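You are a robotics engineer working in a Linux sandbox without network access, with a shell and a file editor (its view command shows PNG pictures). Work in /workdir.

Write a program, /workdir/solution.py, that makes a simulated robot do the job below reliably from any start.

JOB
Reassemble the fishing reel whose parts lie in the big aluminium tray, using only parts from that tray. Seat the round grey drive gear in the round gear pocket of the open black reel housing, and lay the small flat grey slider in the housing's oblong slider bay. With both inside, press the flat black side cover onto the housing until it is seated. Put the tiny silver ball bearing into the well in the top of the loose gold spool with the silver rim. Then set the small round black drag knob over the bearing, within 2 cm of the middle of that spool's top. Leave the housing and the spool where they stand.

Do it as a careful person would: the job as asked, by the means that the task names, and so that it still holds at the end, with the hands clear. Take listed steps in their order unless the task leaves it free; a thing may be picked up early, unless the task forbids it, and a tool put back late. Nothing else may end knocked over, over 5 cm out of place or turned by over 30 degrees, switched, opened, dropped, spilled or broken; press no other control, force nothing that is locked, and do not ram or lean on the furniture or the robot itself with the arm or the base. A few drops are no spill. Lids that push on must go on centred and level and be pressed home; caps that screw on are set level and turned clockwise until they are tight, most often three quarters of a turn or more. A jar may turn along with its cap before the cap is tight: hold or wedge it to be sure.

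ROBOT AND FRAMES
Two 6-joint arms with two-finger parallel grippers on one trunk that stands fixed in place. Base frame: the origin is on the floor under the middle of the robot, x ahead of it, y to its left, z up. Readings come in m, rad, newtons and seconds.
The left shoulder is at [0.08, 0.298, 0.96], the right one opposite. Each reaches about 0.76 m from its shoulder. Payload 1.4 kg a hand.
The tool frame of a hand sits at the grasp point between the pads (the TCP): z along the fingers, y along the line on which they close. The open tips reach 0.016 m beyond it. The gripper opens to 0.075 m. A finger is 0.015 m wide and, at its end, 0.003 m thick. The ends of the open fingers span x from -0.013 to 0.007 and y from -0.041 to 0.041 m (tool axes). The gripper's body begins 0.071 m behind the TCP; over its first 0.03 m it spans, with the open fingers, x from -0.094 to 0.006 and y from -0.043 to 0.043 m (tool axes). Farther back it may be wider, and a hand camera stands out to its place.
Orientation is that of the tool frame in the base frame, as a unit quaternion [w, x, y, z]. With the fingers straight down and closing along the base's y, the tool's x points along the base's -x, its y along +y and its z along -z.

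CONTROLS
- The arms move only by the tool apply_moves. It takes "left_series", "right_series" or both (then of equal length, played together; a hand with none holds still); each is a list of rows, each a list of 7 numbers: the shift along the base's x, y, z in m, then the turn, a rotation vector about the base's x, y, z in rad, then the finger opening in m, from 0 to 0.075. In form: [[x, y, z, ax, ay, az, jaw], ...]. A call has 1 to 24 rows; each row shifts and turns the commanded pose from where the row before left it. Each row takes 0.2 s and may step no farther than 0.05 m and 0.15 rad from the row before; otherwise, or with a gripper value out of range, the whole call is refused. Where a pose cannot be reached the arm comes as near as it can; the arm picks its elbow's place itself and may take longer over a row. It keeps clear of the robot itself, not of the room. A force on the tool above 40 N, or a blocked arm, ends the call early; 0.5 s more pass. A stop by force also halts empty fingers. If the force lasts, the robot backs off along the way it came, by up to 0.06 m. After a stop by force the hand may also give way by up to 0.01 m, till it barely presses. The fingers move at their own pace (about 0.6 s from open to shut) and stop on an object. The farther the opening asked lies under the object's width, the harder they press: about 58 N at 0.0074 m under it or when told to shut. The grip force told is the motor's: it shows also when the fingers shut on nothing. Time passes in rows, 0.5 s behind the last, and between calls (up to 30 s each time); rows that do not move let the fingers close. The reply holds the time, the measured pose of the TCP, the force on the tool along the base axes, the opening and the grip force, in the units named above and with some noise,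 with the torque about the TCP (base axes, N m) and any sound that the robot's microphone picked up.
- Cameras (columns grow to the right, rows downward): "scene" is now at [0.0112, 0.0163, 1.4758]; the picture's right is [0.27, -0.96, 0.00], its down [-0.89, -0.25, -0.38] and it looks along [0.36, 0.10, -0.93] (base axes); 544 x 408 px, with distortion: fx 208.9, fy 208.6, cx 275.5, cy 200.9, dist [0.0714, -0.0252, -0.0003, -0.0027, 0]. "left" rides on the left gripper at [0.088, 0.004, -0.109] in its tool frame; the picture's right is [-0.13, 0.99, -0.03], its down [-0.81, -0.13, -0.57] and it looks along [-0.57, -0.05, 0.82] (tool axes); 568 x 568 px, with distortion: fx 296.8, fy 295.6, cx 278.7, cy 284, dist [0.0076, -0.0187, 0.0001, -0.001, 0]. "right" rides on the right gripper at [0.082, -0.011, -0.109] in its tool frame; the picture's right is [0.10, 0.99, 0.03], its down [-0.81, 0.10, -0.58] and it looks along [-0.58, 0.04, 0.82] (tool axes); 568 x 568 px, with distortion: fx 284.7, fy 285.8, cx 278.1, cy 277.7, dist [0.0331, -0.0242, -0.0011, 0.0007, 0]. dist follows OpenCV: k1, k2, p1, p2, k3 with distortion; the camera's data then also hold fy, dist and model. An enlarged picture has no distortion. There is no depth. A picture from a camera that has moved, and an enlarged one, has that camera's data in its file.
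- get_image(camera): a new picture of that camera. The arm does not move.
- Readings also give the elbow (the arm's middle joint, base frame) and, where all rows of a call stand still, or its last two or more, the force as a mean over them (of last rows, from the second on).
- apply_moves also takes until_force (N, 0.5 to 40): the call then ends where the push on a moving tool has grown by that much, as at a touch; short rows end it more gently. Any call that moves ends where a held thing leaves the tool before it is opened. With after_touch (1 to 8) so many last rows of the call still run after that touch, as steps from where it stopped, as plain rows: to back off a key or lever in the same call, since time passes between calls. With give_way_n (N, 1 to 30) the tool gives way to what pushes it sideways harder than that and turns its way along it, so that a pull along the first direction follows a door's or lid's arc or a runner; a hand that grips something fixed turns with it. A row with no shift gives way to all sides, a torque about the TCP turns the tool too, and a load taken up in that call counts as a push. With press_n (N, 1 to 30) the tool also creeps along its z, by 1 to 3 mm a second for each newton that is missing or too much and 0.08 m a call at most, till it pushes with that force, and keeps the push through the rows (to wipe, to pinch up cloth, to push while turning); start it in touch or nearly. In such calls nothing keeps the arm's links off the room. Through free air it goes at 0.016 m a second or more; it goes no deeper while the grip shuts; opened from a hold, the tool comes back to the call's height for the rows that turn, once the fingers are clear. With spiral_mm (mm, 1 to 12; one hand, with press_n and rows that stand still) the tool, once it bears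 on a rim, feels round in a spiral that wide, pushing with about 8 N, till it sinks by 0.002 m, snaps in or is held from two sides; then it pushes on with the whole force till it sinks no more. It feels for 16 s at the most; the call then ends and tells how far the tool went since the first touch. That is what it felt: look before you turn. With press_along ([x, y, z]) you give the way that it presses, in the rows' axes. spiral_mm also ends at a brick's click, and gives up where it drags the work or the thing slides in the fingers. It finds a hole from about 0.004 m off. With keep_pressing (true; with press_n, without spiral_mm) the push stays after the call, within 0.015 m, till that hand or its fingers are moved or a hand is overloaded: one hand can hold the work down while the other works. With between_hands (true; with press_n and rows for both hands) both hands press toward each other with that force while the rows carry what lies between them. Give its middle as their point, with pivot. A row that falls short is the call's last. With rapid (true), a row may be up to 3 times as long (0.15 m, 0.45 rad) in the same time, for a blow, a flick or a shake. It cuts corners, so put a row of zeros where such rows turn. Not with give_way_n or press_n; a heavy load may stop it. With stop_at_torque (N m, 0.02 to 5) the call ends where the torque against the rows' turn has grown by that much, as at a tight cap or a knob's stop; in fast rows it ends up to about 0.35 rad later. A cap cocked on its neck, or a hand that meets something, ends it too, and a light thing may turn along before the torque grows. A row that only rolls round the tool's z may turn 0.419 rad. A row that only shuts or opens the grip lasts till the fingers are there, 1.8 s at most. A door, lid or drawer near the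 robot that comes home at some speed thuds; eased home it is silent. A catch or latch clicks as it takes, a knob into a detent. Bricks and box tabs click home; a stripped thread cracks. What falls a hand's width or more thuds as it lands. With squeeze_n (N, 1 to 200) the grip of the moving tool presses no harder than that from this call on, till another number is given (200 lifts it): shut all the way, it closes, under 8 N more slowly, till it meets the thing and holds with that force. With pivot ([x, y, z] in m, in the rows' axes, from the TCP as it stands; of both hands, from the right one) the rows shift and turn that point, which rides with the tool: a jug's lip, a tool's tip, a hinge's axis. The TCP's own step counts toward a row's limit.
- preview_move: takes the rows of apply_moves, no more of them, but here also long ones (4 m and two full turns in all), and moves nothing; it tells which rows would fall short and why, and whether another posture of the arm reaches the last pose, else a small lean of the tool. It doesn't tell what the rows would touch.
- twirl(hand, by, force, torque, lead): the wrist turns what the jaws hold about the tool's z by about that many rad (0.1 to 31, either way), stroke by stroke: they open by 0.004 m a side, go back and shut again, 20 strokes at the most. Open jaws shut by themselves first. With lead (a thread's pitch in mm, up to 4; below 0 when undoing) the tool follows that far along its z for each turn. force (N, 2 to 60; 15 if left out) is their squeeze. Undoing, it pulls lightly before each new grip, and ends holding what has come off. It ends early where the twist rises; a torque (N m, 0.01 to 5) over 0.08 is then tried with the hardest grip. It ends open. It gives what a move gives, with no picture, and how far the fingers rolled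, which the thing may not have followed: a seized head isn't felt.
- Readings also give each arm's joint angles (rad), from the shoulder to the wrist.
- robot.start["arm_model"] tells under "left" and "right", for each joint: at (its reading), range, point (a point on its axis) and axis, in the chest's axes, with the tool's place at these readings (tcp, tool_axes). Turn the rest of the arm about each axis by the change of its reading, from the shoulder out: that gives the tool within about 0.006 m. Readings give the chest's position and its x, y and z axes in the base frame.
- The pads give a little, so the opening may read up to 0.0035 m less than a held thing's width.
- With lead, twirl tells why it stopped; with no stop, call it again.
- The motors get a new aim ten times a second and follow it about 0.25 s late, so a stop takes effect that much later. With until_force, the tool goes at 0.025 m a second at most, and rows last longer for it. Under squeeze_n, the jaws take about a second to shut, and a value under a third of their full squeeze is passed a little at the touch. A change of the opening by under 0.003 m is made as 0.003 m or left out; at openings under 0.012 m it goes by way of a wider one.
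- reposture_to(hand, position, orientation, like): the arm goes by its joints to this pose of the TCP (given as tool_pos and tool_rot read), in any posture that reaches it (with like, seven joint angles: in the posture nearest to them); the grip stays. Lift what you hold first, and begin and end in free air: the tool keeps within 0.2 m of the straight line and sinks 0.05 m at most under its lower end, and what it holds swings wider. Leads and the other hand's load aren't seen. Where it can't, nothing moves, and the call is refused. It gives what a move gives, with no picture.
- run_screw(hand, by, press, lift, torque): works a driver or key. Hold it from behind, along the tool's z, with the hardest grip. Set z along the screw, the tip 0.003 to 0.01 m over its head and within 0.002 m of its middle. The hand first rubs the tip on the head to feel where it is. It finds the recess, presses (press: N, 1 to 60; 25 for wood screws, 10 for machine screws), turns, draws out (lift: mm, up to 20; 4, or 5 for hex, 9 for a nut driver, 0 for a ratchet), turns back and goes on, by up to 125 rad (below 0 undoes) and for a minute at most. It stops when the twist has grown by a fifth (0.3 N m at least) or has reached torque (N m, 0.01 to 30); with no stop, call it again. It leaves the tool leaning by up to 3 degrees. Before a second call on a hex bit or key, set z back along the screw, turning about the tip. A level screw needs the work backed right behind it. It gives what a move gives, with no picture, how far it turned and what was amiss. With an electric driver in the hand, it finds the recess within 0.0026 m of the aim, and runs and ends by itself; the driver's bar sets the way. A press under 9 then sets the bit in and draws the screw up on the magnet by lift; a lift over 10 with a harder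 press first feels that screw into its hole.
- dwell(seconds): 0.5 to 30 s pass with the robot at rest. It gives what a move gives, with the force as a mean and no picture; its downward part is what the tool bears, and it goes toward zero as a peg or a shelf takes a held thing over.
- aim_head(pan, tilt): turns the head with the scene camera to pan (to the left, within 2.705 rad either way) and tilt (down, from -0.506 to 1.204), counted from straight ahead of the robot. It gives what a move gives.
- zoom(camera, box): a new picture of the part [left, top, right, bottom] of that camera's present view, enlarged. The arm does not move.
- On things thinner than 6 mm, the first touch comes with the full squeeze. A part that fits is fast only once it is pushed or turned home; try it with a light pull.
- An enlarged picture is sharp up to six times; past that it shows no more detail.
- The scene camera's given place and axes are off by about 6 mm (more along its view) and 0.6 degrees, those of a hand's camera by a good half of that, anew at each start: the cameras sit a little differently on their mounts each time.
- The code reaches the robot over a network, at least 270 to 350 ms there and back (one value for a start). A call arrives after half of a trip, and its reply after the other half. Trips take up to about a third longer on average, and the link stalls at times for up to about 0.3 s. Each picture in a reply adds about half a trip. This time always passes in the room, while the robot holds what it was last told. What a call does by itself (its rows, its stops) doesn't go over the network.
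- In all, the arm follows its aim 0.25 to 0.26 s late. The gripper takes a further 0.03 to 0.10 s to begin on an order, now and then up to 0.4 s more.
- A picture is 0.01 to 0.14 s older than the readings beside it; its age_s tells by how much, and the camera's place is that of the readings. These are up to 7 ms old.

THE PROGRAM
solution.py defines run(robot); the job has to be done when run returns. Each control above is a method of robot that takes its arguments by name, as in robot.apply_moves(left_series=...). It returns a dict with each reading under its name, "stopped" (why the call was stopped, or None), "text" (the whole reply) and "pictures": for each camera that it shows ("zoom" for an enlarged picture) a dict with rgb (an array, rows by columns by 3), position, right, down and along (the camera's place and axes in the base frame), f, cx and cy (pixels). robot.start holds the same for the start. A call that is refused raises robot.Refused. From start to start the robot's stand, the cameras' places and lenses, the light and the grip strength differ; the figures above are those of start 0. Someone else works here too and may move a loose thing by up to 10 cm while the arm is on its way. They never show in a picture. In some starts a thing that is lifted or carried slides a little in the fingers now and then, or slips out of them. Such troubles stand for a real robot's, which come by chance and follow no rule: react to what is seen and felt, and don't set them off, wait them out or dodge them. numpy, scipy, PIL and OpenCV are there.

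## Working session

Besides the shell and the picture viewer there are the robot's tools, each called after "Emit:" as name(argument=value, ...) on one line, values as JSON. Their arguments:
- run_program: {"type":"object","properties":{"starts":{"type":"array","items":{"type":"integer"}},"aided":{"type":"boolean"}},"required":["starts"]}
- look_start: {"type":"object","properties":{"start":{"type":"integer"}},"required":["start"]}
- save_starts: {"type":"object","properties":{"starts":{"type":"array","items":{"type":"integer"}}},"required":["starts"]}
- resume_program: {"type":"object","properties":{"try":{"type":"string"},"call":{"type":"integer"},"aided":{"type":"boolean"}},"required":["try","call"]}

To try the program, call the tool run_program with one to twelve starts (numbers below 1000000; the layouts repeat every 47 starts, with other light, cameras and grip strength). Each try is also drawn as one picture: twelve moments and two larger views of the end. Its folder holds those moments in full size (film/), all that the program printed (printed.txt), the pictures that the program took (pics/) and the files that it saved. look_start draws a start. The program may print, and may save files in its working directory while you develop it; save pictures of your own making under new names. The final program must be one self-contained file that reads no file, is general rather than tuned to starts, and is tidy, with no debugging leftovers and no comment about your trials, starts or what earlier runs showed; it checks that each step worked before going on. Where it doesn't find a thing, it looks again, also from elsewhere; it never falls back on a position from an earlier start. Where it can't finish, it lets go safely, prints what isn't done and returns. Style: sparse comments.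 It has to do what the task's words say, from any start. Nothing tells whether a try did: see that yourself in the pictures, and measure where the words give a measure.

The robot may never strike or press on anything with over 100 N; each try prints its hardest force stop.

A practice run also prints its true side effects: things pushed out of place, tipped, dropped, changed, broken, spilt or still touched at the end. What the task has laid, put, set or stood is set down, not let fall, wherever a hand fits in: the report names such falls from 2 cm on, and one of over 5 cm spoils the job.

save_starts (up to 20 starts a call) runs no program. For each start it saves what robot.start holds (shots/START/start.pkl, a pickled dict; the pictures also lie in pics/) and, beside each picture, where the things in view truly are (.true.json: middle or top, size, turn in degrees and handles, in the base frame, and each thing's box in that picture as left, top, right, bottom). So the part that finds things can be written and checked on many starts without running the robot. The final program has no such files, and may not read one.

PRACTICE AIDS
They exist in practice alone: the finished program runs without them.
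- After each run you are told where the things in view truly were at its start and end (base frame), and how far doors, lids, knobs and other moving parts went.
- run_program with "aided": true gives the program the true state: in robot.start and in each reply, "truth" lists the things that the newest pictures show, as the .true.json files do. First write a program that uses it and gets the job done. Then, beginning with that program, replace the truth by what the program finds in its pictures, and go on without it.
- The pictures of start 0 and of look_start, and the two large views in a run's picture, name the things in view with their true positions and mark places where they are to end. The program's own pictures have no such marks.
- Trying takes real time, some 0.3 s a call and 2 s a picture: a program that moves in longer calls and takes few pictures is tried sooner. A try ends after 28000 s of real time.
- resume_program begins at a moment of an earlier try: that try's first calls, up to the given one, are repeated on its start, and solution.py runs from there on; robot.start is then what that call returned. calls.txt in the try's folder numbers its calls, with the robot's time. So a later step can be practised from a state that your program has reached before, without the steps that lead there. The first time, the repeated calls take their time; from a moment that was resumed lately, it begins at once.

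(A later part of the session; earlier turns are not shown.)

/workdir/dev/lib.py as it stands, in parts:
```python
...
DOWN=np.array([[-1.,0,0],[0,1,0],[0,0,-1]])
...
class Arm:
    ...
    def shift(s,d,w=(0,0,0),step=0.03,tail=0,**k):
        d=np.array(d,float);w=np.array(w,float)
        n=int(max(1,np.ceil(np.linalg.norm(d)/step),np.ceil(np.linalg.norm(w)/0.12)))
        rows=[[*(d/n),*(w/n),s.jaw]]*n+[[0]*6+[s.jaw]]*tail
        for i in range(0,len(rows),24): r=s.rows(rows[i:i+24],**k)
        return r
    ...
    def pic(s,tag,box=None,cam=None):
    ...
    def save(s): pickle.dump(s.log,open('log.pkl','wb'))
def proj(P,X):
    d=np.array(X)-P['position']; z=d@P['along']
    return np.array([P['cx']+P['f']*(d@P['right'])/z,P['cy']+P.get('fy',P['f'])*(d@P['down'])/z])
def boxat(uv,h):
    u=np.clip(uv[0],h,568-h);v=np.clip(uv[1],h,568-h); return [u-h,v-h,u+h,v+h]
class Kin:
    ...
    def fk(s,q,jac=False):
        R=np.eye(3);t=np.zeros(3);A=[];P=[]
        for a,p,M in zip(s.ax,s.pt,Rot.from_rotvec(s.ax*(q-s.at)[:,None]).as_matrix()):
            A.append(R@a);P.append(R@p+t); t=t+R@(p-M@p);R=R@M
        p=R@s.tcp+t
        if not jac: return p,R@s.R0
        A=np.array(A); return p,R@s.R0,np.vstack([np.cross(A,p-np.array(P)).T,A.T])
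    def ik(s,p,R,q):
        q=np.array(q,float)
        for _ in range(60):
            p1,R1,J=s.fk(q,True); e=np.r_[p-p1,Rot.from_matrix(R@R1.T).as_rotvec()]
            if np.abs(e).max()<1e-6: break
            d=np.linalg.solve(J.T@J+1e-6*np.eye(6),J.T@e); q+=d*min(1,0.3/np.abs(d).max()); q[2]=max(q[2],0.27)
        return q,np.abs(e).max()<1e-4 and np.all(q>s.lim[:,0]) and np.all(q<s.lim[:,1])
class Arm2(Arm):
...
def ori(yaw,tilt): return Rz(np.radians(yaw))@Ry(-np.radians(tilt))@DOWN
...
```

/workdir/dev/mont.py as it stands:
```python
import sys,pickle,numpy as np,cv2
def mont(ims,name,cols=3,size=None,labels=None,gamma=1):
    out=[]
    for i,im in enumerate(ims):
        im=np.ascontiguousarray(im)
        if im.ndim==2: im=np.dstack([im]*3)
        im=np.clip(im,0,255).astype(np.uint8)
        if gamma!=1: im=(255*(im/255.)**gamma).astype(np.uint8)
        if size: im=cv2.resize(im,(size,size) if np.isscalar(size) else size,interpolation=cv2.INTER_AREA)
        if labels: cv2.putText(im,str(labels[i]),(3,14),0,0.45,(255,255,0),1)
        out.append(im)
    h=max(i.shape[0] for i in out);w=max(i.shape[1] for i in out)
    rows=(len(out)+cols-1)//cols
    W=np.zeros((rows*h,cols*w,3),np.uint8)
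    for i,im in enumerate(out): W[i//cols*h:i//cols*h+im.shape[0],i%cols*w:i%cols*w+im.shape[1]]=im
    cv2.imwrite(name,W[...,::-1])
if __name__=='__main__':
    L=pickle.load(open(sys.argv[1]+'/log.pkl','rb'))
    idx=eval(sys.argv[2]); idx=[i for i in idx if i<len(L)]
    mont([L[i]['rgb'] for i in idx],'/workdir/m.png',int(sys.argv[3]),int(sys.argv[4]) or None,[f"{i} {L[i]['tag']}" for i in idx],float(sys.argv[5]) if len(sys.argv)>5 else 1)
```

Emit:
run_program(starts=[5], aided=true)

```text
start 5: the program ran to its end; ended at 80 s after 75 calls; force stops 0; side effects: none; picture: runs/005_start5/film.png
truly, at the start (base frame, m): main drive gear middle [0.489, -0.043, 0.779], turned 63.0 degrees; gear pocket top [0.466, 0.116, 0.773], turned -115.0 degrees; oscillation slider middle [0.479, 0.07, 0.775], turned -92.0 degrees; slider bay top [0.474, 0.132, 0.778], turned -115.0 degrees; open reel housing middle [0.443, 0.11, 0.779], turned -115.0 degrees; large ball bearing middle [0.298, 0.042, 0.772], turned 64.0 degrees; gold spool well top [0.305, 0.169, 0.794], turned -88.0 degrees; loose drag knob middle [0.363, 0.091, 0.775], turned -85.0 degrees; gold spool middle [0.305, 0.169, 0.787], turned -89.0 degrees; green handled pliers handle middle [0.328, -0.331, 0.773], turned to 0.0 degrees (shut 0.0, open 32.0); green handled pliers middle [0.334, -0.318, 0.773], turned -165.0 degrees; folded used tissue middle [0.387, 0.166, 0.773], its own corners [[0.38, 0.198, 0.771], [0.377, 0.198, 0.771], [0.377, 0.197, 0.772], [0.38, 0.198, 0.772]], 29% lying open; fresh tissue middle [0.461, -0.463, 0.807], its own corners [[0.513, -0.41, 0.808], [0.391, -0.437, 0.81], [0.408, -0.514, 0.796], [0.53, -0.487, 0.798]], 100% lying open; yellow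 lined reel crank middle [0.464, 0.259, 0.782], turned to 0.0 degrees (shut 0.0, open 360.0); striped tissue pack middle [0.458, -0.432, 0.786]; reel side cover middle [0.313, 0.094, 0.775], turned -89.0 degrees
truly, at the end (base frame, m): main drive gear middle [0.489, -0.043, 0.779], turned 63.0 degrees; gear pocket top [0.466, 0.116, 0.773], turned -115.0 degrees; oscillation slider middle [0.479, 0.07, 0.775], turned -92.0 degrees; slider bay top [0.474, 0.132, 0.778], turned -115.0 degrees; open reel housing middle [0.443, 0.11, 0.779], turned -115.0 degrees; large ball bearing middle [0.298, 0.042, 0.772], turned 64.0 degrees; gold spool well top [0.305, 0.169, 0.794], turned -88.0 degrees; loose drag knob middle [0.363, 0.091, 0.775], turned -85.0 degrees; gold spool middle [0.305, 0.169, 0.787], turned -89.0 degrees; red oil brush middle [0.545, 0.061, 0.819], turned 98.0 degrees; oil cup middle [0.563, 0.047, 0.794], turned -89.0 degrees; greasy tissue shred middle [0.444, 0.084, 0.772], turned -110.0 degrees; greasy tissue shred middle [0.449, 0.051, 0.773], turned -157.0 degrees; sandpaper strip middle [0.432, 0.052, 0.771], turned 165.0 degrees; greasy tissue shred middle [0.446, 0.03, 0.771], turned -84.0 degrees; greasy tissue shred middle [0.461, 0.003, 0.773], turned 122.0 degrees
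truly, parts that move: green handled pliers handle turns from 0 (shut) to 32 (open) degrees: 0 at the start, 0 to 0 on the way, 0 at the end; yellow lined reel crank turns from 0 (shut) to 360 (open) degrees: 0 at the start, 0 to 0 on the way, 0 at the end; multitool handle turns from 42 (shut) to 0 (open) degrees: 0 at the start, 0 to 0 on the way, 0 at the end
from this posture; short by 0.119 m and 0.0 rad; no clear posture reaches the last pose from here)", 'left hand would fall short': "row 1 (row 1: the arm can't take that pose from this posture; short by 0.119 m and 0.0 rad; no clear posture reaches the last pose from here)", 'truth': [{'name': 'main drive gear', 'centre': [0.489, -0.043, 0.779], 'size': [0.027, 0.027, 0.017], 'yaw': 63.0, 'tilt': 0, 'foot_top_z': [0.77, 0.787]}, {'name': 'gear pocket', 'top': [0.466, 0.116, 0.773], 'size': [0.028, 0.028], 'yaw': -115.0}, {'name': 'oscillation slider', 'centre': [0.479, 0.07, 0.775], 'size': [0.022, 0.027, 0.008], 'yaw': -92.0, 'tilt': 0, 'foot_top_z': [0.77, 0.779]}, {'name': 'slider bay', 'top': [0.474, 0.132, 0.778], 'size': [0.027, 0.031], 'yaw': -115.0}, {'name': 'open reel housing', 'centre': [0.443, 0.11, 0.779], 'size': [0.107, 0.093, 0.017], 'yaw': -115.0, 'tilt': 0, 'foot_top_z': [0.77, 0.788]}, {'name': 'large ball bearing', 'centre': [0.298, 0.042, 0.772], 'size': [0.011, 0.011, 0.004], 'yaw': 64.0, 'tilt': 0, 'foot_top_z': [0.77, 0.774]}, {'name': 'gold spool well', 'top': [0.305, 0.169, 0.794], 'size': [0.024, 0.024], 'yaw': -88.0}, {'name': 'loose drag knob', 'centre': [0.363, 0.091, 0.775], 'size': [0.025, 0.025, 0.01], 'yaw': -85.0, 'tilt': 0, 'foot_top_z': [0.77, 0.78]}, {'name': 'gold spool', 'centre': [0.305, 0.169, 0.787], 'size': [0.043, 0.043, 0.032], 'yaw': -89.0, 'tilt': 0, 'foot_top_z':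 [0.771, 0.803]}, {'name': 'red oil brush', 'centre': [0.545, 0.061, 0.819], 'size': [0.097, 0.009, 0.006], 'yaw': 98.0, 'tilt': 2, 'foot_top_z': [0.815, 0.823]}, {'name': 'oil cup', 'centre': [0.563, 0.047, 0.794], 'size': [0.072, 0.071, 0.046], 'yaw': -89.0, 'tilt': 0, 'foot_top_z': [0.77, 0.817]}, {'name': 'greasy tissue shred', 'centre': [0.444, 0.084, 0.772], 'size': [0.01, 0.006, 0.004], 'yaw': -110.0, 'tilt': 5, 'foot_top_z': [0.77, 0.774]}, {'name': 'greasy tissue shred', 'centre': [0.449, 0.051, 0.773], 'size': [0.019, 0.01, 0.005], 'yaw': -157.0, 'tilt': 3, 'foot_top_z': [0.77, 0.776]}, {'name': 'sandpaper strip', 'centre': [0.432, 0.052, 0.771], 'size': [0.017, 0.008, 0.0], 'yaw': 165.0, 'tilt': 0, 'foot_top_z': [0.77, 0.771]}, {'name': 'greasy tissue shred', 'centre': [0.446, 0.03, 0.771], 'size': [0.02, 0.005, 0.002], 'yaw': -84.0, 'tilt': 2, 'foot_top_z': [0.77, 0.772]}, {'name': 'greasy tissue shred', 'centre': [0.461, 0.003, 0.773], 'size': [0.027, 0.011, 0.004], 'yaw': 122.0, 'tilt': 0, 'foot_top_z': [0.77, 0.775]}], 'pictures': {}}
```

```bash
cd /workdir; head -52 $(ls -d runs/* | tail -1)/printed.txt | tr -s ' '
```

```text
go cmd [ 0. 0. -0.] p [-3.5 3. 4.6] lag [ 2.24 16.32 -7.85 -15.69 -1.48 -5.12] F [-6.3, 3.5, -1.1]
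dwell cmd [ 0. 0. -0.] p [-3.5 2.9 4.6] lag [ 2.05 16.13 -7.52 -15.83 -1.55 -5.3 ] F [-4.4, 2.5, -0.3]
0 1 cmd [ 2. 0. -0.] p [0.8 1.1 4.6] lag [ 0.92 10.27 1.15 -12.16 -1.06 -4.06] F [-4.9, 2.3, -0.2]
0 1 cmd [ 4. 0. -0.] p [ 4.2 -0.6 3.5] lag [-1.33 4.33 6.09 -7.37 -2.85 -5.94] F [-6.0, 2.7, -0.4]
0 1 cmd [ 6. 0. -0.] p [ 6.3 -0.4 3.9] lag [-0.39 7.31 1.97 -3.54 -0.6 -3. ] F [-7.2, 4.6, -1.4]
0 1 cmd [ 8. 0. -0.] p [ 8.5 -1.2 3.6] lag [-2.36 4.28 6.04 -4.99 -3.63 -6.37] F [-4.8, 2.1, -1.0]
0 1 cmd [10. 0. -0.] p [10.3 -0.9 4.4] lag [-2.19 8.17 2.08 -3.08 -3.64 -4.19] F [-9.7, 4.6, -0.3]
0 1 cmd [12. 0. -0.] p [12.5 -1.1 3.5] lag [-3.1 5.64 2.92 -1.92 -5.5 -2.76] F [-11.3, 4.3, -1.1]
0 -1 cmd [10. 0. -0.] p [12.4 -1.3 3.8] lag [-1.74 -2.1 17.66 -8.91 -4.99 -1.49] F [-0.7, 0.7, 0.0]
0 -1 cmd [ 8. 0. -0.] p [ 8.4 0.1 -0.5] lag [ -0.46 -9.48 15.97 -14.03 -3.25 -1.07] F [3.7, -2.8, -0.5]
0 -1 cmd [ 6. 0. -0.] p [ 4.5 1.6 -5.6] lag [ 0.72 -14.31 5.63 -9.31 -2.1 1.38] F [5.2, -2.9, -1.1]
0 -1 cmd [ 4. 0. -0.] p [ 3.5 1.3 -6.7] lag [ 1.27 -21.72 14.35 -12.52 -1.41 1.78] F [4.4, -2.3, -0.9]
0 -1 cmd [ 2. 0. -0.] p [ 2.6 1.1 -6.2] lag [ 1.89 -25.87 23.5 -17.59 -0.8 4.26] F [5.9, -3.1, 0.1]
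0 -1 cmd [ 0. 0. -0.] p [-0.1 1.9 -6.9] lag [ 2.93 -24.14 17.81 -15.54 0.08 5.13] F [5.3, -3.1, -0.4]
0 -1 cmd [-2. 0. -0.] p [-1.9 1.6 -5.7] lag [ 2.35 -22.38 19.19 -16.83 -0.21 6.58] F [9.1, -4.5, -0.8]
0 -1 cmd [-4. 0. -0.] p [-3.2 1.9 -6. ] lag [ 3.78 -26.52 25.31 -20.72 0.81 7.81] F [7.0, -1.9, 0.0]
0 -1 cmd [-6. 0. -0.] p [-5.6 1.2 -6.3] lag [ 2.93 -27.99 26.75 -22.19 3.28 8.47] F [5.3, -2.6, -0.9]
0 -1 cmd [-8. 0. -0.] p [-6.8 0.6 -5.4] lag [ 2.21 -27.06 27.9 -20.11 2.18 8.41] F [8.5, -2.8, -0.1]
0 -1 cmd [-10. 0. -0.] p [-9.5 2.3 -5.3] lag [ 5.01 -23.21 21.97 -20.24 3.62 10.48] F [5.0, -1.3, -0.1]
0 -1 cmd [-12. 0. -0.] p [-11.8 1.3 -6.2] lag [ 2.82 -24.87 20.97 -17.61 2.89 8.42] F [5.4, -2.5, -0.9]
0 1 cmd [-10. 0. -0.] p [-11.3 1.2 -5.9] lag [ 1.13 -19.35 12.89 -15.07 2.25 6.86] F [-2.8, 1.9, -2.4]
0 1 cmd [-8. 0. -0.] p [-9.1 1.6 -4.8] lag [ 2.29 -11.97 3.66 -6.58 2.8 6.42] F [-6.9, 2.7, -0.9]
0 1 cmd [-6. 0. -0.] p [-6.4 -0.1 -1. ] lag [-0.5 -4.03 3.7 -4.22 1.32 4.42] F [-7.6, 4.4, 0.2]
0 1 cmd [-4. 0. -0.] p [-3.7 -0.7 2.1] lag [-0.75 1.26 6.07 -5.61 1.31 2.22] F [-4.1, 2.8, -0.6]
0 1 cmd [-2. 0. -0.] p [-1.4 -1.3 3.4] lag [-2.16 6.03 1.93 -0.17 -0.58 1.66] F [-6.3, 2.9, -0.8]
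0 1 cmd [ 0. 0. -0.] p [ 0.4 -1.9 2.9] lag [-3.42 4.86 1.91 0.69 -1.5 -1.85] F [-9.7, 4.7, -0.8]
1 1 cmd [ 0. 2. -0.] p [ 1.2 -0.6 3.4] lag [-4. 1.02 10.56 -4.11 -1.7 -2.4 ] F [-3.5, 1.3, -0.3]
1 1 cmd [ 0. 4. -0.] p [1.8 0.8 3.5] lag [-5.25 -2.62 17.28 -7.6 -4.43 -5.1 ] F [0.4, -1.3, 0.8]
1 1 cmd [ 0. 6. -0.] p [1.9 3.5 2.5] lag [ -4.21 -6.66 21.02 -11.54 -4.99 -3.98] F [1.1, -1.7, 1.0]
1 1 cmd [ 0. 8. -0.] p [ 0. 6.7 -0.5] lag [ -3.72 -8.22 13.14 -10.56 -4.96 -3.99] F [4.2, -2.8, 0.3]
1 1 cmd [ 0. 10. -0.] p [ 0.6 8. -0.7] lag [ -4.31 -13.64 21.98 -15.8 -5.12 -6.54] F [2.4, -1.4, -0.1]
1 1 cmd [ 0. 12. -0.] p [-0.4 11. -3. ] lag [ -4.3 -17.06 19.76 -17.21 -7.35 -4.59] F [3.8, -2.2, 0.9]
1 -1 cmd [ 0. 10. -0.] p [-0.6 10.7 -3. ] lag [ -1.19 -13.3 13.33 -14.54 -6.17 -1.7 ] F [1.5, -1.1, 0.0]
1 -1 cmd [ 0. 8. -0.] p [-0.9 10. -3. ] lag [ 1.71 -9.48 6.74 -11.39 -2.8 2.54] F [-0.1, 0.1, -1.3]
1 -1 cmd [ 0. 6. -0.] p [-0.6 9.1 -2.6] lag [ 3.87 -6.09 2.16 -7.99 -1.98 6.98] F [-2.7, 1.3, -1.6]
1 -1 cmd [ 0. 4. -0.] p [-0.3 6.7 -1.2] lag [ 3.04 -2.87 1.62 -6.86 -3.15 6.38] F [-3.1, 1.2, -0.7]
1 -1 cmd [ 0. 2. -0.] p [1.7 3.5 2.3] lag [ 3.3 -0.75 10.49 -9. -0.6 8.62] F [-6.3, 3.1, -0.9]
1 -1 cmd [ 0. 0. -0.] p [1.7 0.9 3.5] lag [ 2.5 3.75 6.69 -5.06 0.15 8.15] F [-4.6, 2.5, -0.2]
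1 -1 cmd [ 0. -2. -0.] p [ 1.7 -0.5 3.8] lag [ 3.63 5.18 5.44 -5.22 0.57 9.21] F [-5.0, 3.6, 0.3]
1 -1 cmd [ 0. -4. -0.] p [ 0.4 -3.4 3.5] lag [ 1.34 8.51 -1.6 -1.14 1.96 8.63] F [-8.2, 5.4, -0.7]
1 -1 cmd [ 0. -6. -0.] p [ 0.3 -4.7 3.1] lag [ 2.55 9.9 -5.65 1.55 2.4 9.76] F [-7.5, 4.3, -0.8]
1 -1 cmd [ 0. -8. -0.] p [ 0.5 -7.1 3.7] lag [ 1.98 8.92 -1.57 -1.56 2.16 9.24] F [-8.9, 5.9, -1.3]
1 -1 cmd [ 0. -10. -0.] p [ 0.2 -9. 4. ] lag [ 1.86 10.56 -3.2 -1.55 2.1 9.14] F [-1.8, 1.0, -0.4]
1 -1 cmd [ 0. -12. -0.] p [ -0.2 -10.6 3.9] lag [ 2.25 12.91 -7.73 0.71 1.84 7.59] F [-4.9, 4.3, -0.7]
1 1 cmd [ 0. -10. -0.] p [ 0.2 -9.8 3.9] lag [ 0.41 8.94 -0.83 -2.26 1.17 5.89] F [-3.5, 1.8, -0.3]
1 1 cmd [ 0. -8. -0.] p [ 0.8 -8.9 4.1] lag [-1.01 4.7 7.31 -6.11 0.26 2.65] F [-3.4, 1.4, -0.1]
1 1 cmd [ 0. -6. -0.] p [ 1.1 -8.4 4.1] lag [-3.47 0.29 14.99 -9.73 -1.1 -1.98] F [0.5, 0.4, 0.9]
1 1 cmd [ 0. -4. -0.] p [ 1.5 -7.1 4. ] lag [ -4.37 -2.57 19.52 -11.33 -1.8 -4.74] F [4.7, -2.9, 1.8]
1 1 cmd [ 0. -2. -0.] p [ 0.1 -3.4 0.2] lag [-2.49 -5.62 11.06 -8.27 -1.09 -3.5 ] F [7.3, -4.4, 0.5]
1 1 cmd [ 0. 0. -0.] p [-0.2 -1.6 -1.3] lag [ -3.52 -10.44 14.11 -10.79 -2.42 -4.3 ] F [3.5, -2.6, 0.9]
2 1 cmd [0. 0. 2.] p [-0.6 -1.4 -1.7] lag [ -4.05 -13.18 9.52 -5.86 -4.04 -4.54] F [3.6, -1.9, 0.9]
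2 1 cmd [0. 0. 4.] p [-0.6 -1.1 -1.6] lag [ -3.48 -14.36 3.84 1.01 -3.83 -4.01] F [1.9, -1.5, -1.1]
```

```bash
cd /workdir; cat > t3.py <<'E'
import sys; sys.path.insert(0,'dev')
from lib import *
st=pickle.load(open('shots/5/start.pkl','rb')); K=Kin(st,'left')
H=pickle.load(open('runs/005_start5/hist.pkl','rb'))
T=[];L=[];Q=[]
for h in H:
    p,R,J=K.fk(h['q'],True); T.append(J.T@np.r_[h['F'],h['M']]); qc=K.ik(h['cp'],h['cR'],h['q'])[0]; qm=K.ik(h['p'],h['R'],h['q'])[0]; L.append(qc-qm); Q.append(qm-h['q'])
T=np.array(T);L=np.array(L);Q=np.array(Q)
print(Q.mean(0)*1000,Q.std(0)*1000)
for j in range(6):
    c=np.polyfit(L[:,j],T[:,j],1); print(j,c,np.std(T[:,j]-np.polyval(c,L[:,j])),np.std(T[:,j]),L[:,j].min()*1000,L[:,j].max()*1000)
for h in H[:2]: print(h['q']*1000)
E
python3 t3.py;  sed -n 53,74p $(ls -d runs/* | tail -1)/printed.txt | tr -s ' '
```

```text
[ 0.08  0.7  -1.44  0.47  0.06 -0.06] [0.61 0.98 1.85 1.77 1.05 0.95]
0 [-45.82  -0.03] 0.23591081977235057 0.2676318069611122 -5.2484757947837135 5.006840920816547
1 [31.67  0.36] 0.6774678078223805 0.7637225799734958 -27.98594144492106 16.319231764758356
2 [-112.24    1.04] 1.3304374033189554 1.690644520176513 -10.892216145552469 27.902373040024962
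3 [73.28  0.62] 1.162767004656526 1.2963738906127074 -22.186314469165968 11.301434413401035
4 [14.    0.02] 0.08111983712359354 0.08832950575160838 -7.3516091245018345 3.6236286827275865
5 [-8.32  0.01] 0.03700917206330836 0.05881703244920672 -6.54358317758277 10.479864041602935
[ 463.  717. 1311.  735. 1583.   31.]
[ 463.  731. 1292.  737. 1581.   30.]
2 1 cmd [0. 0. 6.] p [-0.7 -1.1 -1.6] lag [ -3.58 -15.8 -1.82 8.1 -3.87 -4.1 ] F [2.2, -1.3, -0.8]
2 1 cmd [0. 0. 8.] p [-1.9 -0.6 -1.5] lag [ -3.22 -17.87 -4.8 7.09 -2.35 -4.51] F [-1.3, -0.3, -1.6]
2 1 cmd [ 0. 0. 10.] p [-2.1 -0.8 0.3] lag [ -3.79 -17.5 -6.26 8.16 -2.56 -5.04] F [4.9, -2.9, -2.1]
2 1 cmd [ 0. 0. 12.] p [-2.4 0. 1.4] lag [ -2.91 -19.67 -5.37 5.15 -3.18 -4.08] F [-0.4, 0.0, -1.9]
2 -1 cmd [ 0. 0. 10.] p [-2.5 -0.3 1.2] lag [ -3.57 -18.41 -0.26 -1.23 -3.42 -4.7 ] F [2.2, -1.5, -1.2]
2 -1 cmd [0. 0. 8.] p [-1.9 -0.1 1.1] lag [ -2.28 -14.45 -0.16 -0.97 -2.01 -3.63] F [5.0, -3.2, 0.1]
2 -1 cmd [0. 0. 6.] p [-1.7 -0.5 1.2] lag [ -3.02 -12.26 4.24 -5.66 -2.77 -4.22] F [4.1, -2.7, 0.9]
2 -1 cmd [0. 0. 4.] p [-1.4 -0.8 0.7] lag [ -3.48 -10.77 7.4 -8.42 -3.41 -4.55] F [2.6, -2.2, -1.0]
2 -1 cmd [0. 0. 2.] p [-1. -0.7 -1. ] lag [ -2.91 -11.84 10.49 -10.42 -3.21 -4.02] F [3.4, -2.4, 0.7]
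2 -1 cmd [ 0. 0. -0.] p [-2.5 -0.4 -3.6] lag [-3.6 -8.06 1.89 -7.51 -2.97 -4.76] F [-1.2, 0.2, 0.7]
2 -1 cmd [ 0. 0. -2.] p [-1.7 -0.4 -3.4] lag [ -3.01 -7.07 8.78 -13.49 -3.24 -4.11] F [3.2, -2.1, 0.2]
2 -1 cmd [ 0. 0. -4.] p [-1.1 -0.8 -3.4] lag [ -3.57 -4.04 10.92 -14.48 -4.35 -3.99] F [1.1, -0.8, 0.4]
2 -1 cmd [ 0. 0. -6.] p [-0.8 -1.2 -5. ] lag [ -3.52 -3.18 10.61 -12.65 -2.9 -4.19] F [1.8, -0.7, 2.1]
2 -1 cmd [ 0. 0. -8.] p [ 0.4 -1.2 -4.9] lag [ -2.17 0.9 10.82 -10.29 -2.25 -4.48] F [0.8, -1.1, 0.8]
2 -1 cmd [ 0. 0. -10.] p [ 0.8 -1.9 -5.4] lag [ -3.48 3.35 11.96 -10.08 -3.71 -5.47] F [5.0, -2.1, 1.6]
2 -1 cmd [ 0. 0. -12.] p [ 0.6 -1.9 -7.4] lag [-3.67 4.2 10.5 -9.48 -3.78 -5.65] F [-2.2, 1.3, 0.9]
2 1 cmd [ 0. 0. -10.] p [ 0.7 -1.9 -7.2] lag [-3.57 1.82 7.23 -3.84 -3.74 -5.56] F [0.2, 0.1, 0.3]
2 1 cmd [ 0. 0. -8.] p [ 0.7 -1.8 -7.2] lag [-3.38 -0.16 2.47 2.91 -3.67 -5.38] F [-0.3, -0.1, 0.9]
2 1 cmd [ 0. 0. -6.] p [ 0.6 -1.8 -7.1] lag [-3.48 -1.8 -2.45 9.48 -3.71 -5.47] F [-2.8, 1.4, -0.8]
2 1 cmd [ 0. 0. -4.] p [-0.8 -0.8 -6.3] lag [-3.07 -2.14 -5.44 6.24 -4.08 -5.48] F [-4.0, 2.2, -1.8]
2 1 cmd [ 0. 0. -2.] p [-1.3 -0.5 -6.4] lag [ -2.85 -3.72 -10.89 11.3 -3.14 -3.47] F [-1.2, 0.7, -1.4]
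2 1 cmd [ 0. 0. -0.] p [-2. -0.2 -6.4] lag [ -2.41 -7.94 -10.63 9.55 -1.53 -3.37] F [-1.8, -0.1, -1.2]
```

```bash
cd /workdir; cat >> dev/lib.py <<'E'
def jmove(a,p,R,zmin=0):
    q0,_=a.K.ik(a.cp,a.cR,a.q); q1,ok=a.K.ik(p,R,q0)
    n=int(max(1,np.ceil(np.linalg.norm(p-a.cp)/0.025),np.ceil(np.abs(q1-q0).max()/0.09),np.ceil(np.linalg.norm(Rot.from_matrix(R@a.cR.T).as_rotvec())/0.09)))
    rows=[];pp,RR=a.cp,a.cR
    for i in range(1,n+1):
        p1,R1=a.K.fk(q0+(q1-q0)*i/n); p1[2]=max(p1[2],zmin); rows.append([*(p1-pp),*Rot.from_matrix(R1@RR.T).as_rotvec(),a.jaw]); pp,RR=p1,R1
    for i in range(0,n,24): a.rows(np.array(rows[i:i+24]))
def seed(a,p,R):
    d=p-a.K.pt[0]; az=np.arctan2(d[1],d[0]); sg=a.K.ax[0][2]
    yaw=np.arctan2(-R[0,1],R[1,1])
    return np.array([sg*az,0.8,1.2,1.1,1.57,sg*((az-yaw+np.pi)%(2*np.pi)-np.pi)])
E
cat > solution.py <<'E'
import sys; sys.path.insert(0,'/workdir/dev')
from lib import *
def run(robot):
    rng=np.random.default_rng(0); log=[]
    for side,plan in (('left',[('slider bay',10,0.04),('oscillation slider',7,0.024),('reel side cover',9,0.04),('gold spool',4,0.035),('loose drag knob',5,0.022),('large ball bearing',2,0.02)]),('right',[('main drive gear',6,0.022),('slider bay',4,0.04),('oscillation slider',2,0.024),('reel side cover',4,0.04)])):
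        a=Arm2(robot,side); a.log=log; p0,R0=a.cp,a.cR
        if side=='right': a.T.update(T)
        T=a.T
        z0=a.T['open reel housing']['foot_top_z'][0]
        for n,cnt,rad in plan:
            c=np.array(a.T[n].get('centre',a.T[n].get('top')))
            if n=='slider bay': c=(c+a.T['gear pocket']['top'])/2+[0,0,0.006]
            views=[]
            for k in range(500):
                az=np.degrees(np.arctan2(*(c-a.K.pt[0])[[1,0]]))
                yaw=az+rng.uniform(-112,112); tilt=rng.uniform(-15,30); b=np.radians(rng.uniform(12,36))
                R=ori(yaw,tilt); d=R@[-np.sin(b),0,np.cos(b)]; off=R@[0.087,0,-0.109]
                zt=z0+0.06+(0.01 if 'spool' in n else 0); C=c+d*(zt+off[2]-c[2])/d[2]; p=C-off
                q,ok=a.K.ik(p,R,seed(a,p,R))
                if ok and q[2]>0.5 and q[3]<1.48 and abs(q[5])<1.98: views.append((yaw,p,R,d))
            ch=[min(views,key=lambda v:v[3][2])]
            while len(ch)<cnt: ch.append(max(views,key=lambda v:min(np.linalg.norm(v[3]-w[3]) for w in ch)))
            for yaw,p,R,d in sorted(ch,key=lambda v:v[0]):
                jmove(a,p,R,z0+0.06); a.shift([0,0,0])
                P=a.pic(n); P['side']=side
                m='open reel housing' if n=='slider bay' else n
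                uv=proj(P,c)
                if 'box' in a.T[m] and m==n: bx=a.T[m]['box']; uv=np.array([bx[0]+bx[2],bx[1]+bx[3]])/2
                h=max(48,(1.25 if m!=n else 1.1)*P['f']*rad/((c-P['position'])@P['along']))
                Z=a.pic(n+' z',boxat(uv,h)); Z['side']=side
        jmove(a,p0,R0,z0+0.06)
    a.save()
E
```

```text
(no output)
```

Emit:
run_program(starts=[37], aided=true)

```text
start 37: the program ran to its end; ended at 250 s after 224 calls; force stops 0; side effects: reel right tipped; bottle tipped; bottle was pushed out of place; reel right was pushed out of place; pan is still touched; picture: runs/006_start37/film.png
truly, at the start (base frame, m): main drive gear middle [0.477, -0.168, 0.769], turned 159.0 degrees; gear pocket top [0.476, -0.007, 0.763], turned -122.0 degrees; oscillation slider middle [0.482, -0.055, 0.765], turned -108.0 degrees; slider bay top [0.486, 0.007, 0.768], turned -122.0 degrees; open reel housing middle [0.452, -0.01, 0.769], turned -122.0 degrees; large ball bearing middle [0.306, -0.057, 0.763], turned 75.0 degrees; gold spool well top [0.324, 0.068, 0.784], turned -96.0 degrees; loose drag knob middle [0.373, -0.015, 0.766], turned 166.0 degrees; gold spool middle [0.324, 0.068, 0.777], turned -96.0 degrees; fresh tissue middle [0.392, -0.58, 0.797], its own corners [[0.451, -0.535, 0.799], [0.326, -0.545, 0.8], [0.333, -0.623, 0.786], [0.457, -0.613, 0.788]], 100% lying open; striped tissue pack middle [0.394, -0.549, 0.776]; claw hammer middle [0.37, -0.456, 0.769], turned -164.0 degrees; folded used tissue middle [0.404, 0.053, 0.763], its own corners [[0.402, 0.086, 0.761], [0.399, 0.086, 0.761], [0.399, 0.085, 0.762], [0.402, 0.085, 0.762]], 29% lying open; green handled pliers handle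 middle [0.288, -0.411, 0.763], turned to 0.0 degrees (shut 0.0, open 32.0); reel side cover middle [0.321, -0.008, 0.765], turned -96.0 degrees; green handled pliers middle [0.299, -0.402, 0.763], turned 169.0 degrees
truly, at the end (base frame, m): main drive gear middle [0.477, -0.168, 0.769], turned 159.0 degrees; gear pocket top [0.475, -0.007, 0.763], turned -122.0 degrees; oscillation slider middle [0.482, -0.055, 0.765], turned -108.0 degrees; slider bay top [0.486, 0.007, 0.768], turned -122.0 degrees; open reel housing middle [0.452, -0.01, 0.769], turned -122.0 degrees; large ball bearing middle [0.305, -0.057, 0.763], turned 75.0 degrees; gold spool well top [0.323, 0.068, 0.784], turned -96.0 degrees; loose drag knob middle [0.373, -0.015, 0.766], turned 166.0 degrees; gold spool middle [0.323, 0.068, 0.777], turned -96.0 degrees; red oil brush middle [0.57, -0.039, 0.809], turned 85.0 degrees; bit extension middle [0.506, 0.061, 0.765], turned -94.0 degrees; multitool handle middle [0.576, 0.026, 0.767], turned to 0.0 degrees (shut 42.0, open 0.0); large cross screwdriver bit middle [0.493, 0.064, 0.764], turned 153.0 degrees; greasy tissue shred middle [0.449, -0.036, 0.762], turned -118.0 degrees; oil cup middle [0.584, -0.056, 0.784], turned -102.0 degrees; cover screw middle [0.441, -0.034, 0.762], turned -94.0 degrees
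truly, parts that move: green handled pliers handle turns from 0 (shut) to 32 (open) degrees: 0 at the start, 0 to 0 on the way, 0 at the end; multitool handle turns from 42 (shut) to 0 (open) degrees: 0 at the start, 0 to 0.1 on the way, 0 at the end; yellow lined reel crank turns from 0 (shut) to 360 (open) degrees: 0 at the start, 0 to 0 on the way, 0 at the end; blue banded reel crank turns from 0 (shut) to 360 (open) degrees: 0.6 at the start, 0.4 to 0.7 on the way, 0.7 at the end; baitcaster spool turns from 0 (shut) to 360 (open) degrees: 166 at the start, 166 to 166 on the way, 166 at the end; blue banded reel rotor turns from 0 (shut) to 360 (open) degrees: 3 at the start, 2.6 to 3 on the way, 2.6 at the end; baitcaster crank turns from 0 (shut) to 360 (open) degrees: 55.3 at the start, 55.3 to 55.3 on the way, 55.3 at the end; wrench jaw slides from 0 (shut) to 11 (open) mm: 5 at the start, 5 to 5 on the way, 5 at the end
```

View /workdir/runs/006_start37/film.png

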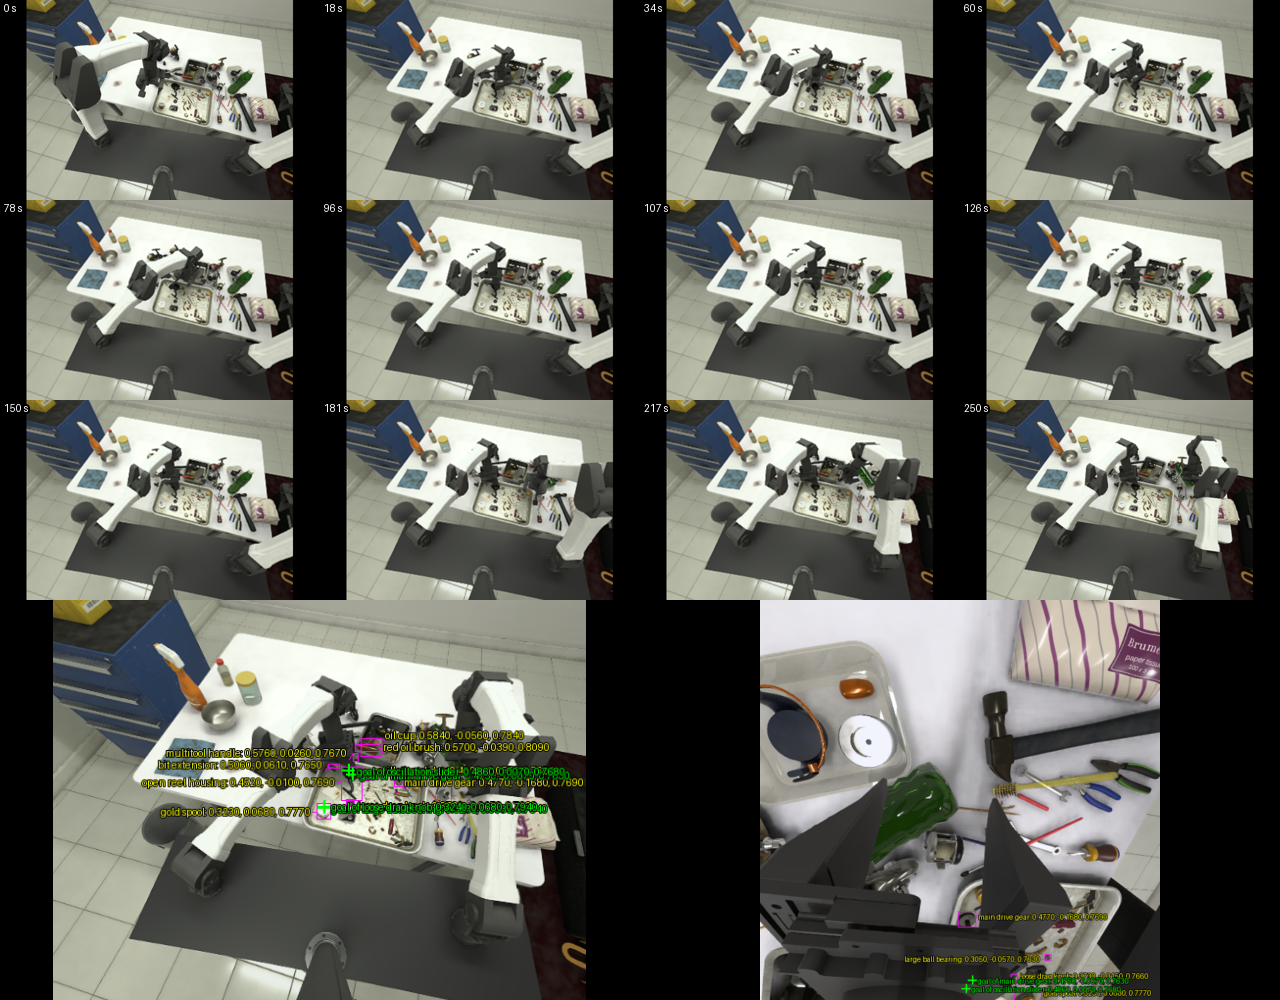

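```bash
cd /workdir; python3 dev/mont.py runs/006_start37 "[1,3,5,7,9,11,13,15,17,19,87,91]" 4 480 0.55
```

```text
(no output)
```

View /workdir/m.png

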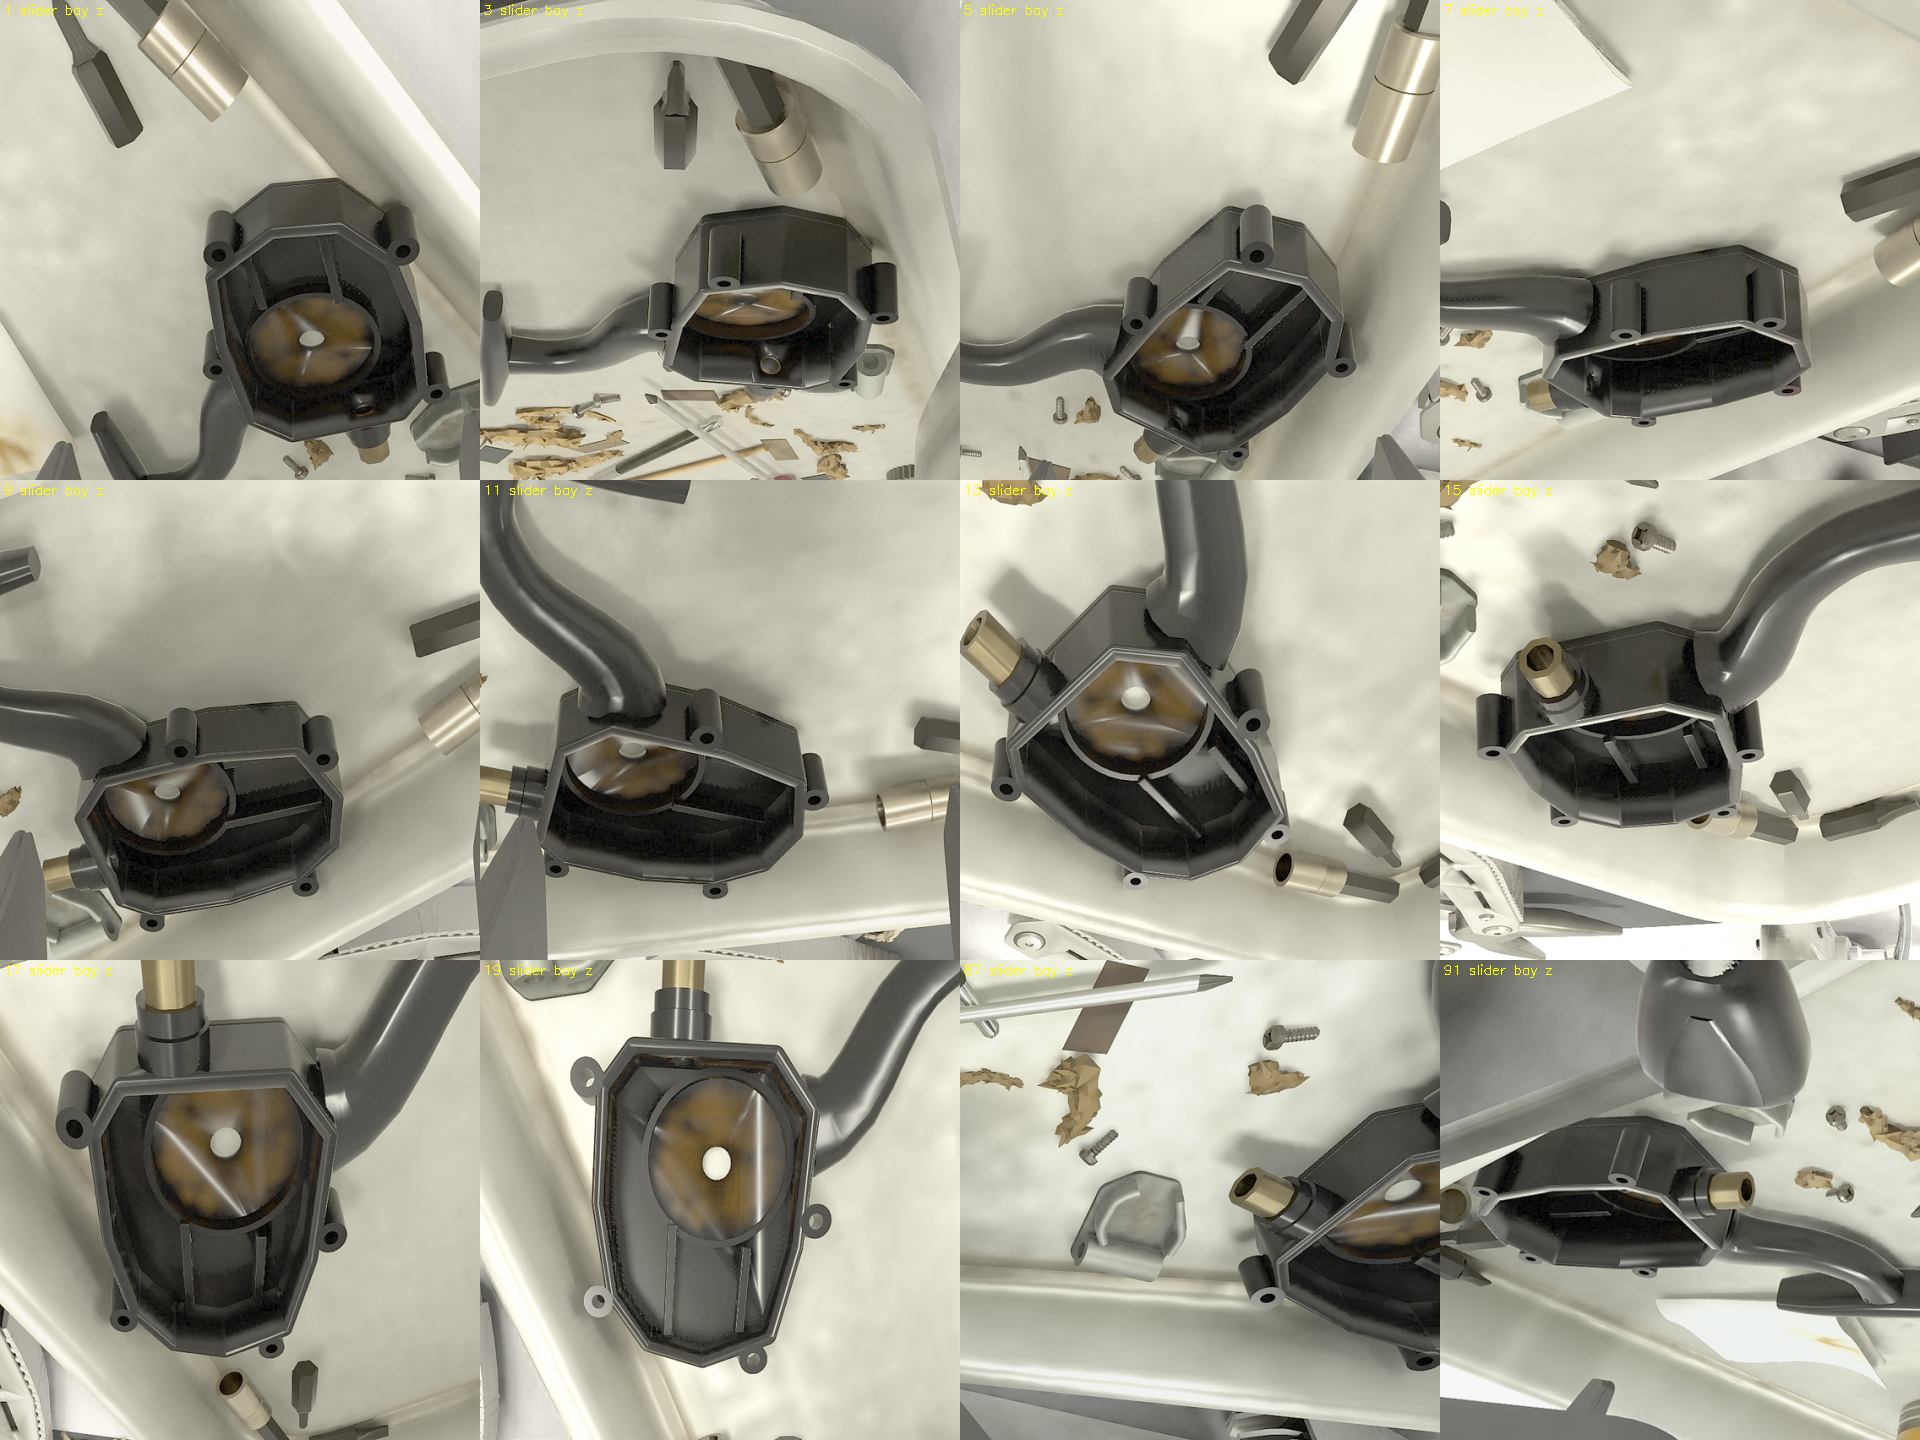

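```bash
cd /workdir; cat > t4.py <<'E'
import sys; sys.path.insert(0,'dev')
from lib import *
L=pickle.load(open('runs/006_start37/log.pkl','rb'))
for i,P in enumerate(L):
    if i%2: continue
    r=P['read']; s=P['side']
    print(i,P['tag'][:12],r[s+'_tool_pos'],np.array(r[s+'_joint angles'])[Kin.J],r['stopped'],[ (k,str(v)[:150]) for k,v in r.items() if not k.startswith(('left_','right_','chest','head','clock','stopped')) and 'allow' not in k])
E
python3 t4.py | tr -s ' '
```

```text
0 slider bay [0.4741, -0.0077, 0.8247] [ 0.66 1.16 0.64 1.37 1.39 -1.74] None []
2 slider bay [0.5057, 0.0631, 0.8131] [ 0.41 1.11 0.78 1.27 1.08 -1.59] None []
4 slider bay [0.4827, -0.0255, 0.8132] [ 0.63 1.1 0.81 1. 1.29 -0.8 ] None []
6 slider bay [0.4397, 0.0643, 0.8156] [ 0.51 0.58 1.78 0.34 1.32 -0.47] None []
8 slider bay [0.4706, 0.0113, 0.8253] [ 0.62 1.12 0.71 1.17 1.54 -0.16] None []
10 slider bay [0.4687, 0.0039, 0.8135] [0.62 1.01 0.97 0.94 1.67 0.42] None []
12 slider bay [0.5094, 0.0112, 0.8266] [0.62 1.02 0.91 0.95 1.95 0.99] None []
14 slider bay [0.4246, -0.0589, 0.8248] [0.86 1.17 0.63 1.38 2.07 1.67] None []
16 slider bay [0.5007, 0.0375, 0.8238] [0.58 1.18 0.61 1.39 1.95 1.67] None []
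18 slider bay [0.5059, 0.052, 0.8172] [0.35 1.16 0.75 1.26 1.34 1.48] None []
20 oscillation [0.4957, -0.0223, 0.8263] [ 0.56 1.22 0.53 1.25 1.08 -1.3 ] None []
22 oscillation [0.4817, -0.0667, 0.8178] [ 0.67 1.2 0.61 1.03 1.25 -0.74] None []
24 oscillation [0.4539, 0.0109, 0.8142] [ 0.58 0.73 1.52 0.48 1.27 -0.57] None []
26 oscillation [0.4878, -0.0569, 0.8269] [0.7 1.09 0.78 0.88 1.62 0.13] None []
28 oscillation [0.418, -0.031, 0.8147] [0.78 0.72 1.55 0.43 1.77 0.39] None []
30 oscillation [0.3955, -0.062, 0.8246] [0.89 0.8 1.35 0.7 1.98 0.93] None []
32 oscillation [0.4902, -0.0347, 0.825] [0.53 1.25 0.53 1.32 1.39 1.75] None []
34 reel side co [0.4883, -0.0361, 0.8221] [0.53 1.22 0.6 1.33 1.36 2.05] None []
36 reel side co [0.4883, -0.0361, 0.8221] [0.53 1.22 0.6 1.33 1.36 2.05] None []
38 reel side co [0.4874, -0.0346, 0.8175] [0.53 1.2 0.64 1.3 1.36 2.05] None []
40 reel side co [0.4908, -0.035, 0.8267] [0.53 1.21 0.6 1.32 1.36 2.05] None []
42 reel side co [0.4863, -0.0333, 0.8181] [0.53 1.18 0.69 1.28 1.36 2.05] None []
44 reel side co [0.4909, -0.032, 0.8262] [0.52 1.18 0.66 1.29 1.35 2.05] None []
46 reel side co [0.4909, -0.032, 0.8262] [0.52 1.18 0.66 1.29 1.35 2.05] None []
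48 reel side co [0.5118, -0.029, 0.8307] [0.47 1.36 0.3 1.46 1.27 2.02] None []
50 reel side co [0.502, -0.0256, 0.818] [0.48 1.35 0.37 1.46 1.28 2.05] None []
52 gold spool [0.4985, -0.0229, 0.8188] [0.48 1.33 0.41 1.45 1.28 2.05] None []
54 gold spool [0.5093, -0.0275, 0.8292] [0.48 1.35 0.33 1.46 1.28 2.05] None []
56 gold spool [0.4972, -0.0216, 0.8189] [0.48 1.31 0.44 1.44 1.28 2.05] None []
58 gold spool [0.4972, -0.0214, 0.819] [0.47 1.31 0.44 1.44 1.28 2.06] None []
60 loose drag k [0.5092, -0.0251, 0.8302] [0.47 1.34 0.34 1.46 1.27 2.03] None []
62 loose drag k [0.5048, -0.024, 0.8234] [0.47 1.34 0.36 1.46 1.28 2.05] None []
64 loose drag k [0.5052, -0.0232, 0.8235] [0.47 1.34 0.36 1.46 1.28 2.05] None []
66 loose drag k [0.498, -0.0204, 0.819] [0.47 1.32 0.42 1.45 1.27 2.05] None []
68 loose drag k [0.5137, -0.0191, 0.832] [0.45 1.34 0.35 1.46 1.26 2.05] None []
70 large ball b [0.5118, -0.0159, 0.8263] [0.45 1.34 0.36 1.46 1.25 2.05] None []
72 large ball b [0.5201, -0.0107, 0.8283] [0.42 1.36 0.33 1.46 1.22 2.05] None []
74 main drive g [0.4742, -0.188, 0.8277] [0.29 0.76 1.37 1.12 1.87 1.93] None []
76 main drive g [0.4579, -0.1492, 0.8158] [0.41 0.74 1.45 1.01 1.94 1.76] None []
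78 main drive g [0.4453, -0.2265, 0.8176] [0.2 0.48 1.89 0.45 1.71 0.38] None []
80 main drive g [0.4913, -0.2397, 0.8269] [ 0.23 0.85 1.23 1. 1.72 -0.3 ] None []
82 main drive g [0.5175, -0.2105, 0.842] [ 0.37 1.09 0.81 1.28 1.96 -0.52] None []
84 main drive g [0.5041, -0.3226, 0.8166] [-0.12 0.81 1.33 0.94 1.16 -1.05] None []
86 slider bay [0.46, -0.1312, 0.8188] [0.42 0.84 1.27 1.01 1.81 0.88] None []
88 slider bay [0.466, -0.2226, 0.8188] [ 0.25 0.61 1.67 0.64 1.59 -0.56] None []
90 slider bay [0.5479, -0.2105, 0.8254] [ 0.18 0.86 1.21 0.99 1.32 -1.81] None []
92 slider bay [0.5182, -0.1824, 0.8232] [ 0.4 0.71 1.57 0.7 1.74 -1.84] None []
94 oscillation [0.5241, -0.1863, 0.8264] [ 0.37 0.72 1.5 0.79 1.71 -2.03] None []
96 oscillation [0.5235, -0.1849, 0.8268] [ 0.39 0.72 1.51 0.78 1.75 -2.03] None []
98 reel side co [0.5135, -0.1855, 0.8265] [ 0.34 0.73 1.45 0.9 1.59 -2.04] None []
100 reel side co [0.5089, -0.1821, 0.8253] [ 0.37 0.7 1.52 0.84 1.66 -2.04] None []
102 reel side co [0.5086, -0.1819, 0.8254] [ 0.37 0.7 1.52 0.84 1.66 -2.04] None []
104 reel side co [0.5061, -0.1804, 0.8253] [ 0.38 0.7 1.52 0.84 1.66 -2.04] None []
```

```bash
cd /workdir; sed -i 's/q1,ok=a.K.ik(p,R,q0)/q1,ok=a.K.ik(p,R,seed(a,p,R))/' dev/lib.py
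python3 - <<'E'
s=open('solution.py').read()
import re
i=s.index("    for side,plan in"); j=s.index("\n",i)
s=s[:i]+"    for side,plan in (('left',[('reel side cover',12,0.04),('gold spool',5,0.035),('loose drag knob',6,0.022),('large ball bearing',2,0.02),('slider bay',2,0.04)]),):"+s[j:]
s=s.replace("""        jmove(a,p0,R0,z0+0.06)
""","""        jmove(a,np.array([0.40,0.30,0.86]),DOWN,z0+0.06)
        for j in (0.075,0.05,0.03,0.015,0.0):
            a.jaw=j; a.shift([0,0,0],tail=2); P=a.pic(f'jaw {j}'); P['side']=side
            Z=a.pic(f'jaw {j} z',boxat(proj(P,a.p),50+j*1000)); Z['side']=side
        print(a.shift([0.25,0,0])['text'][:300])
""")
open('solution.py','w').write(s)
E
```

```text
(no output)
```

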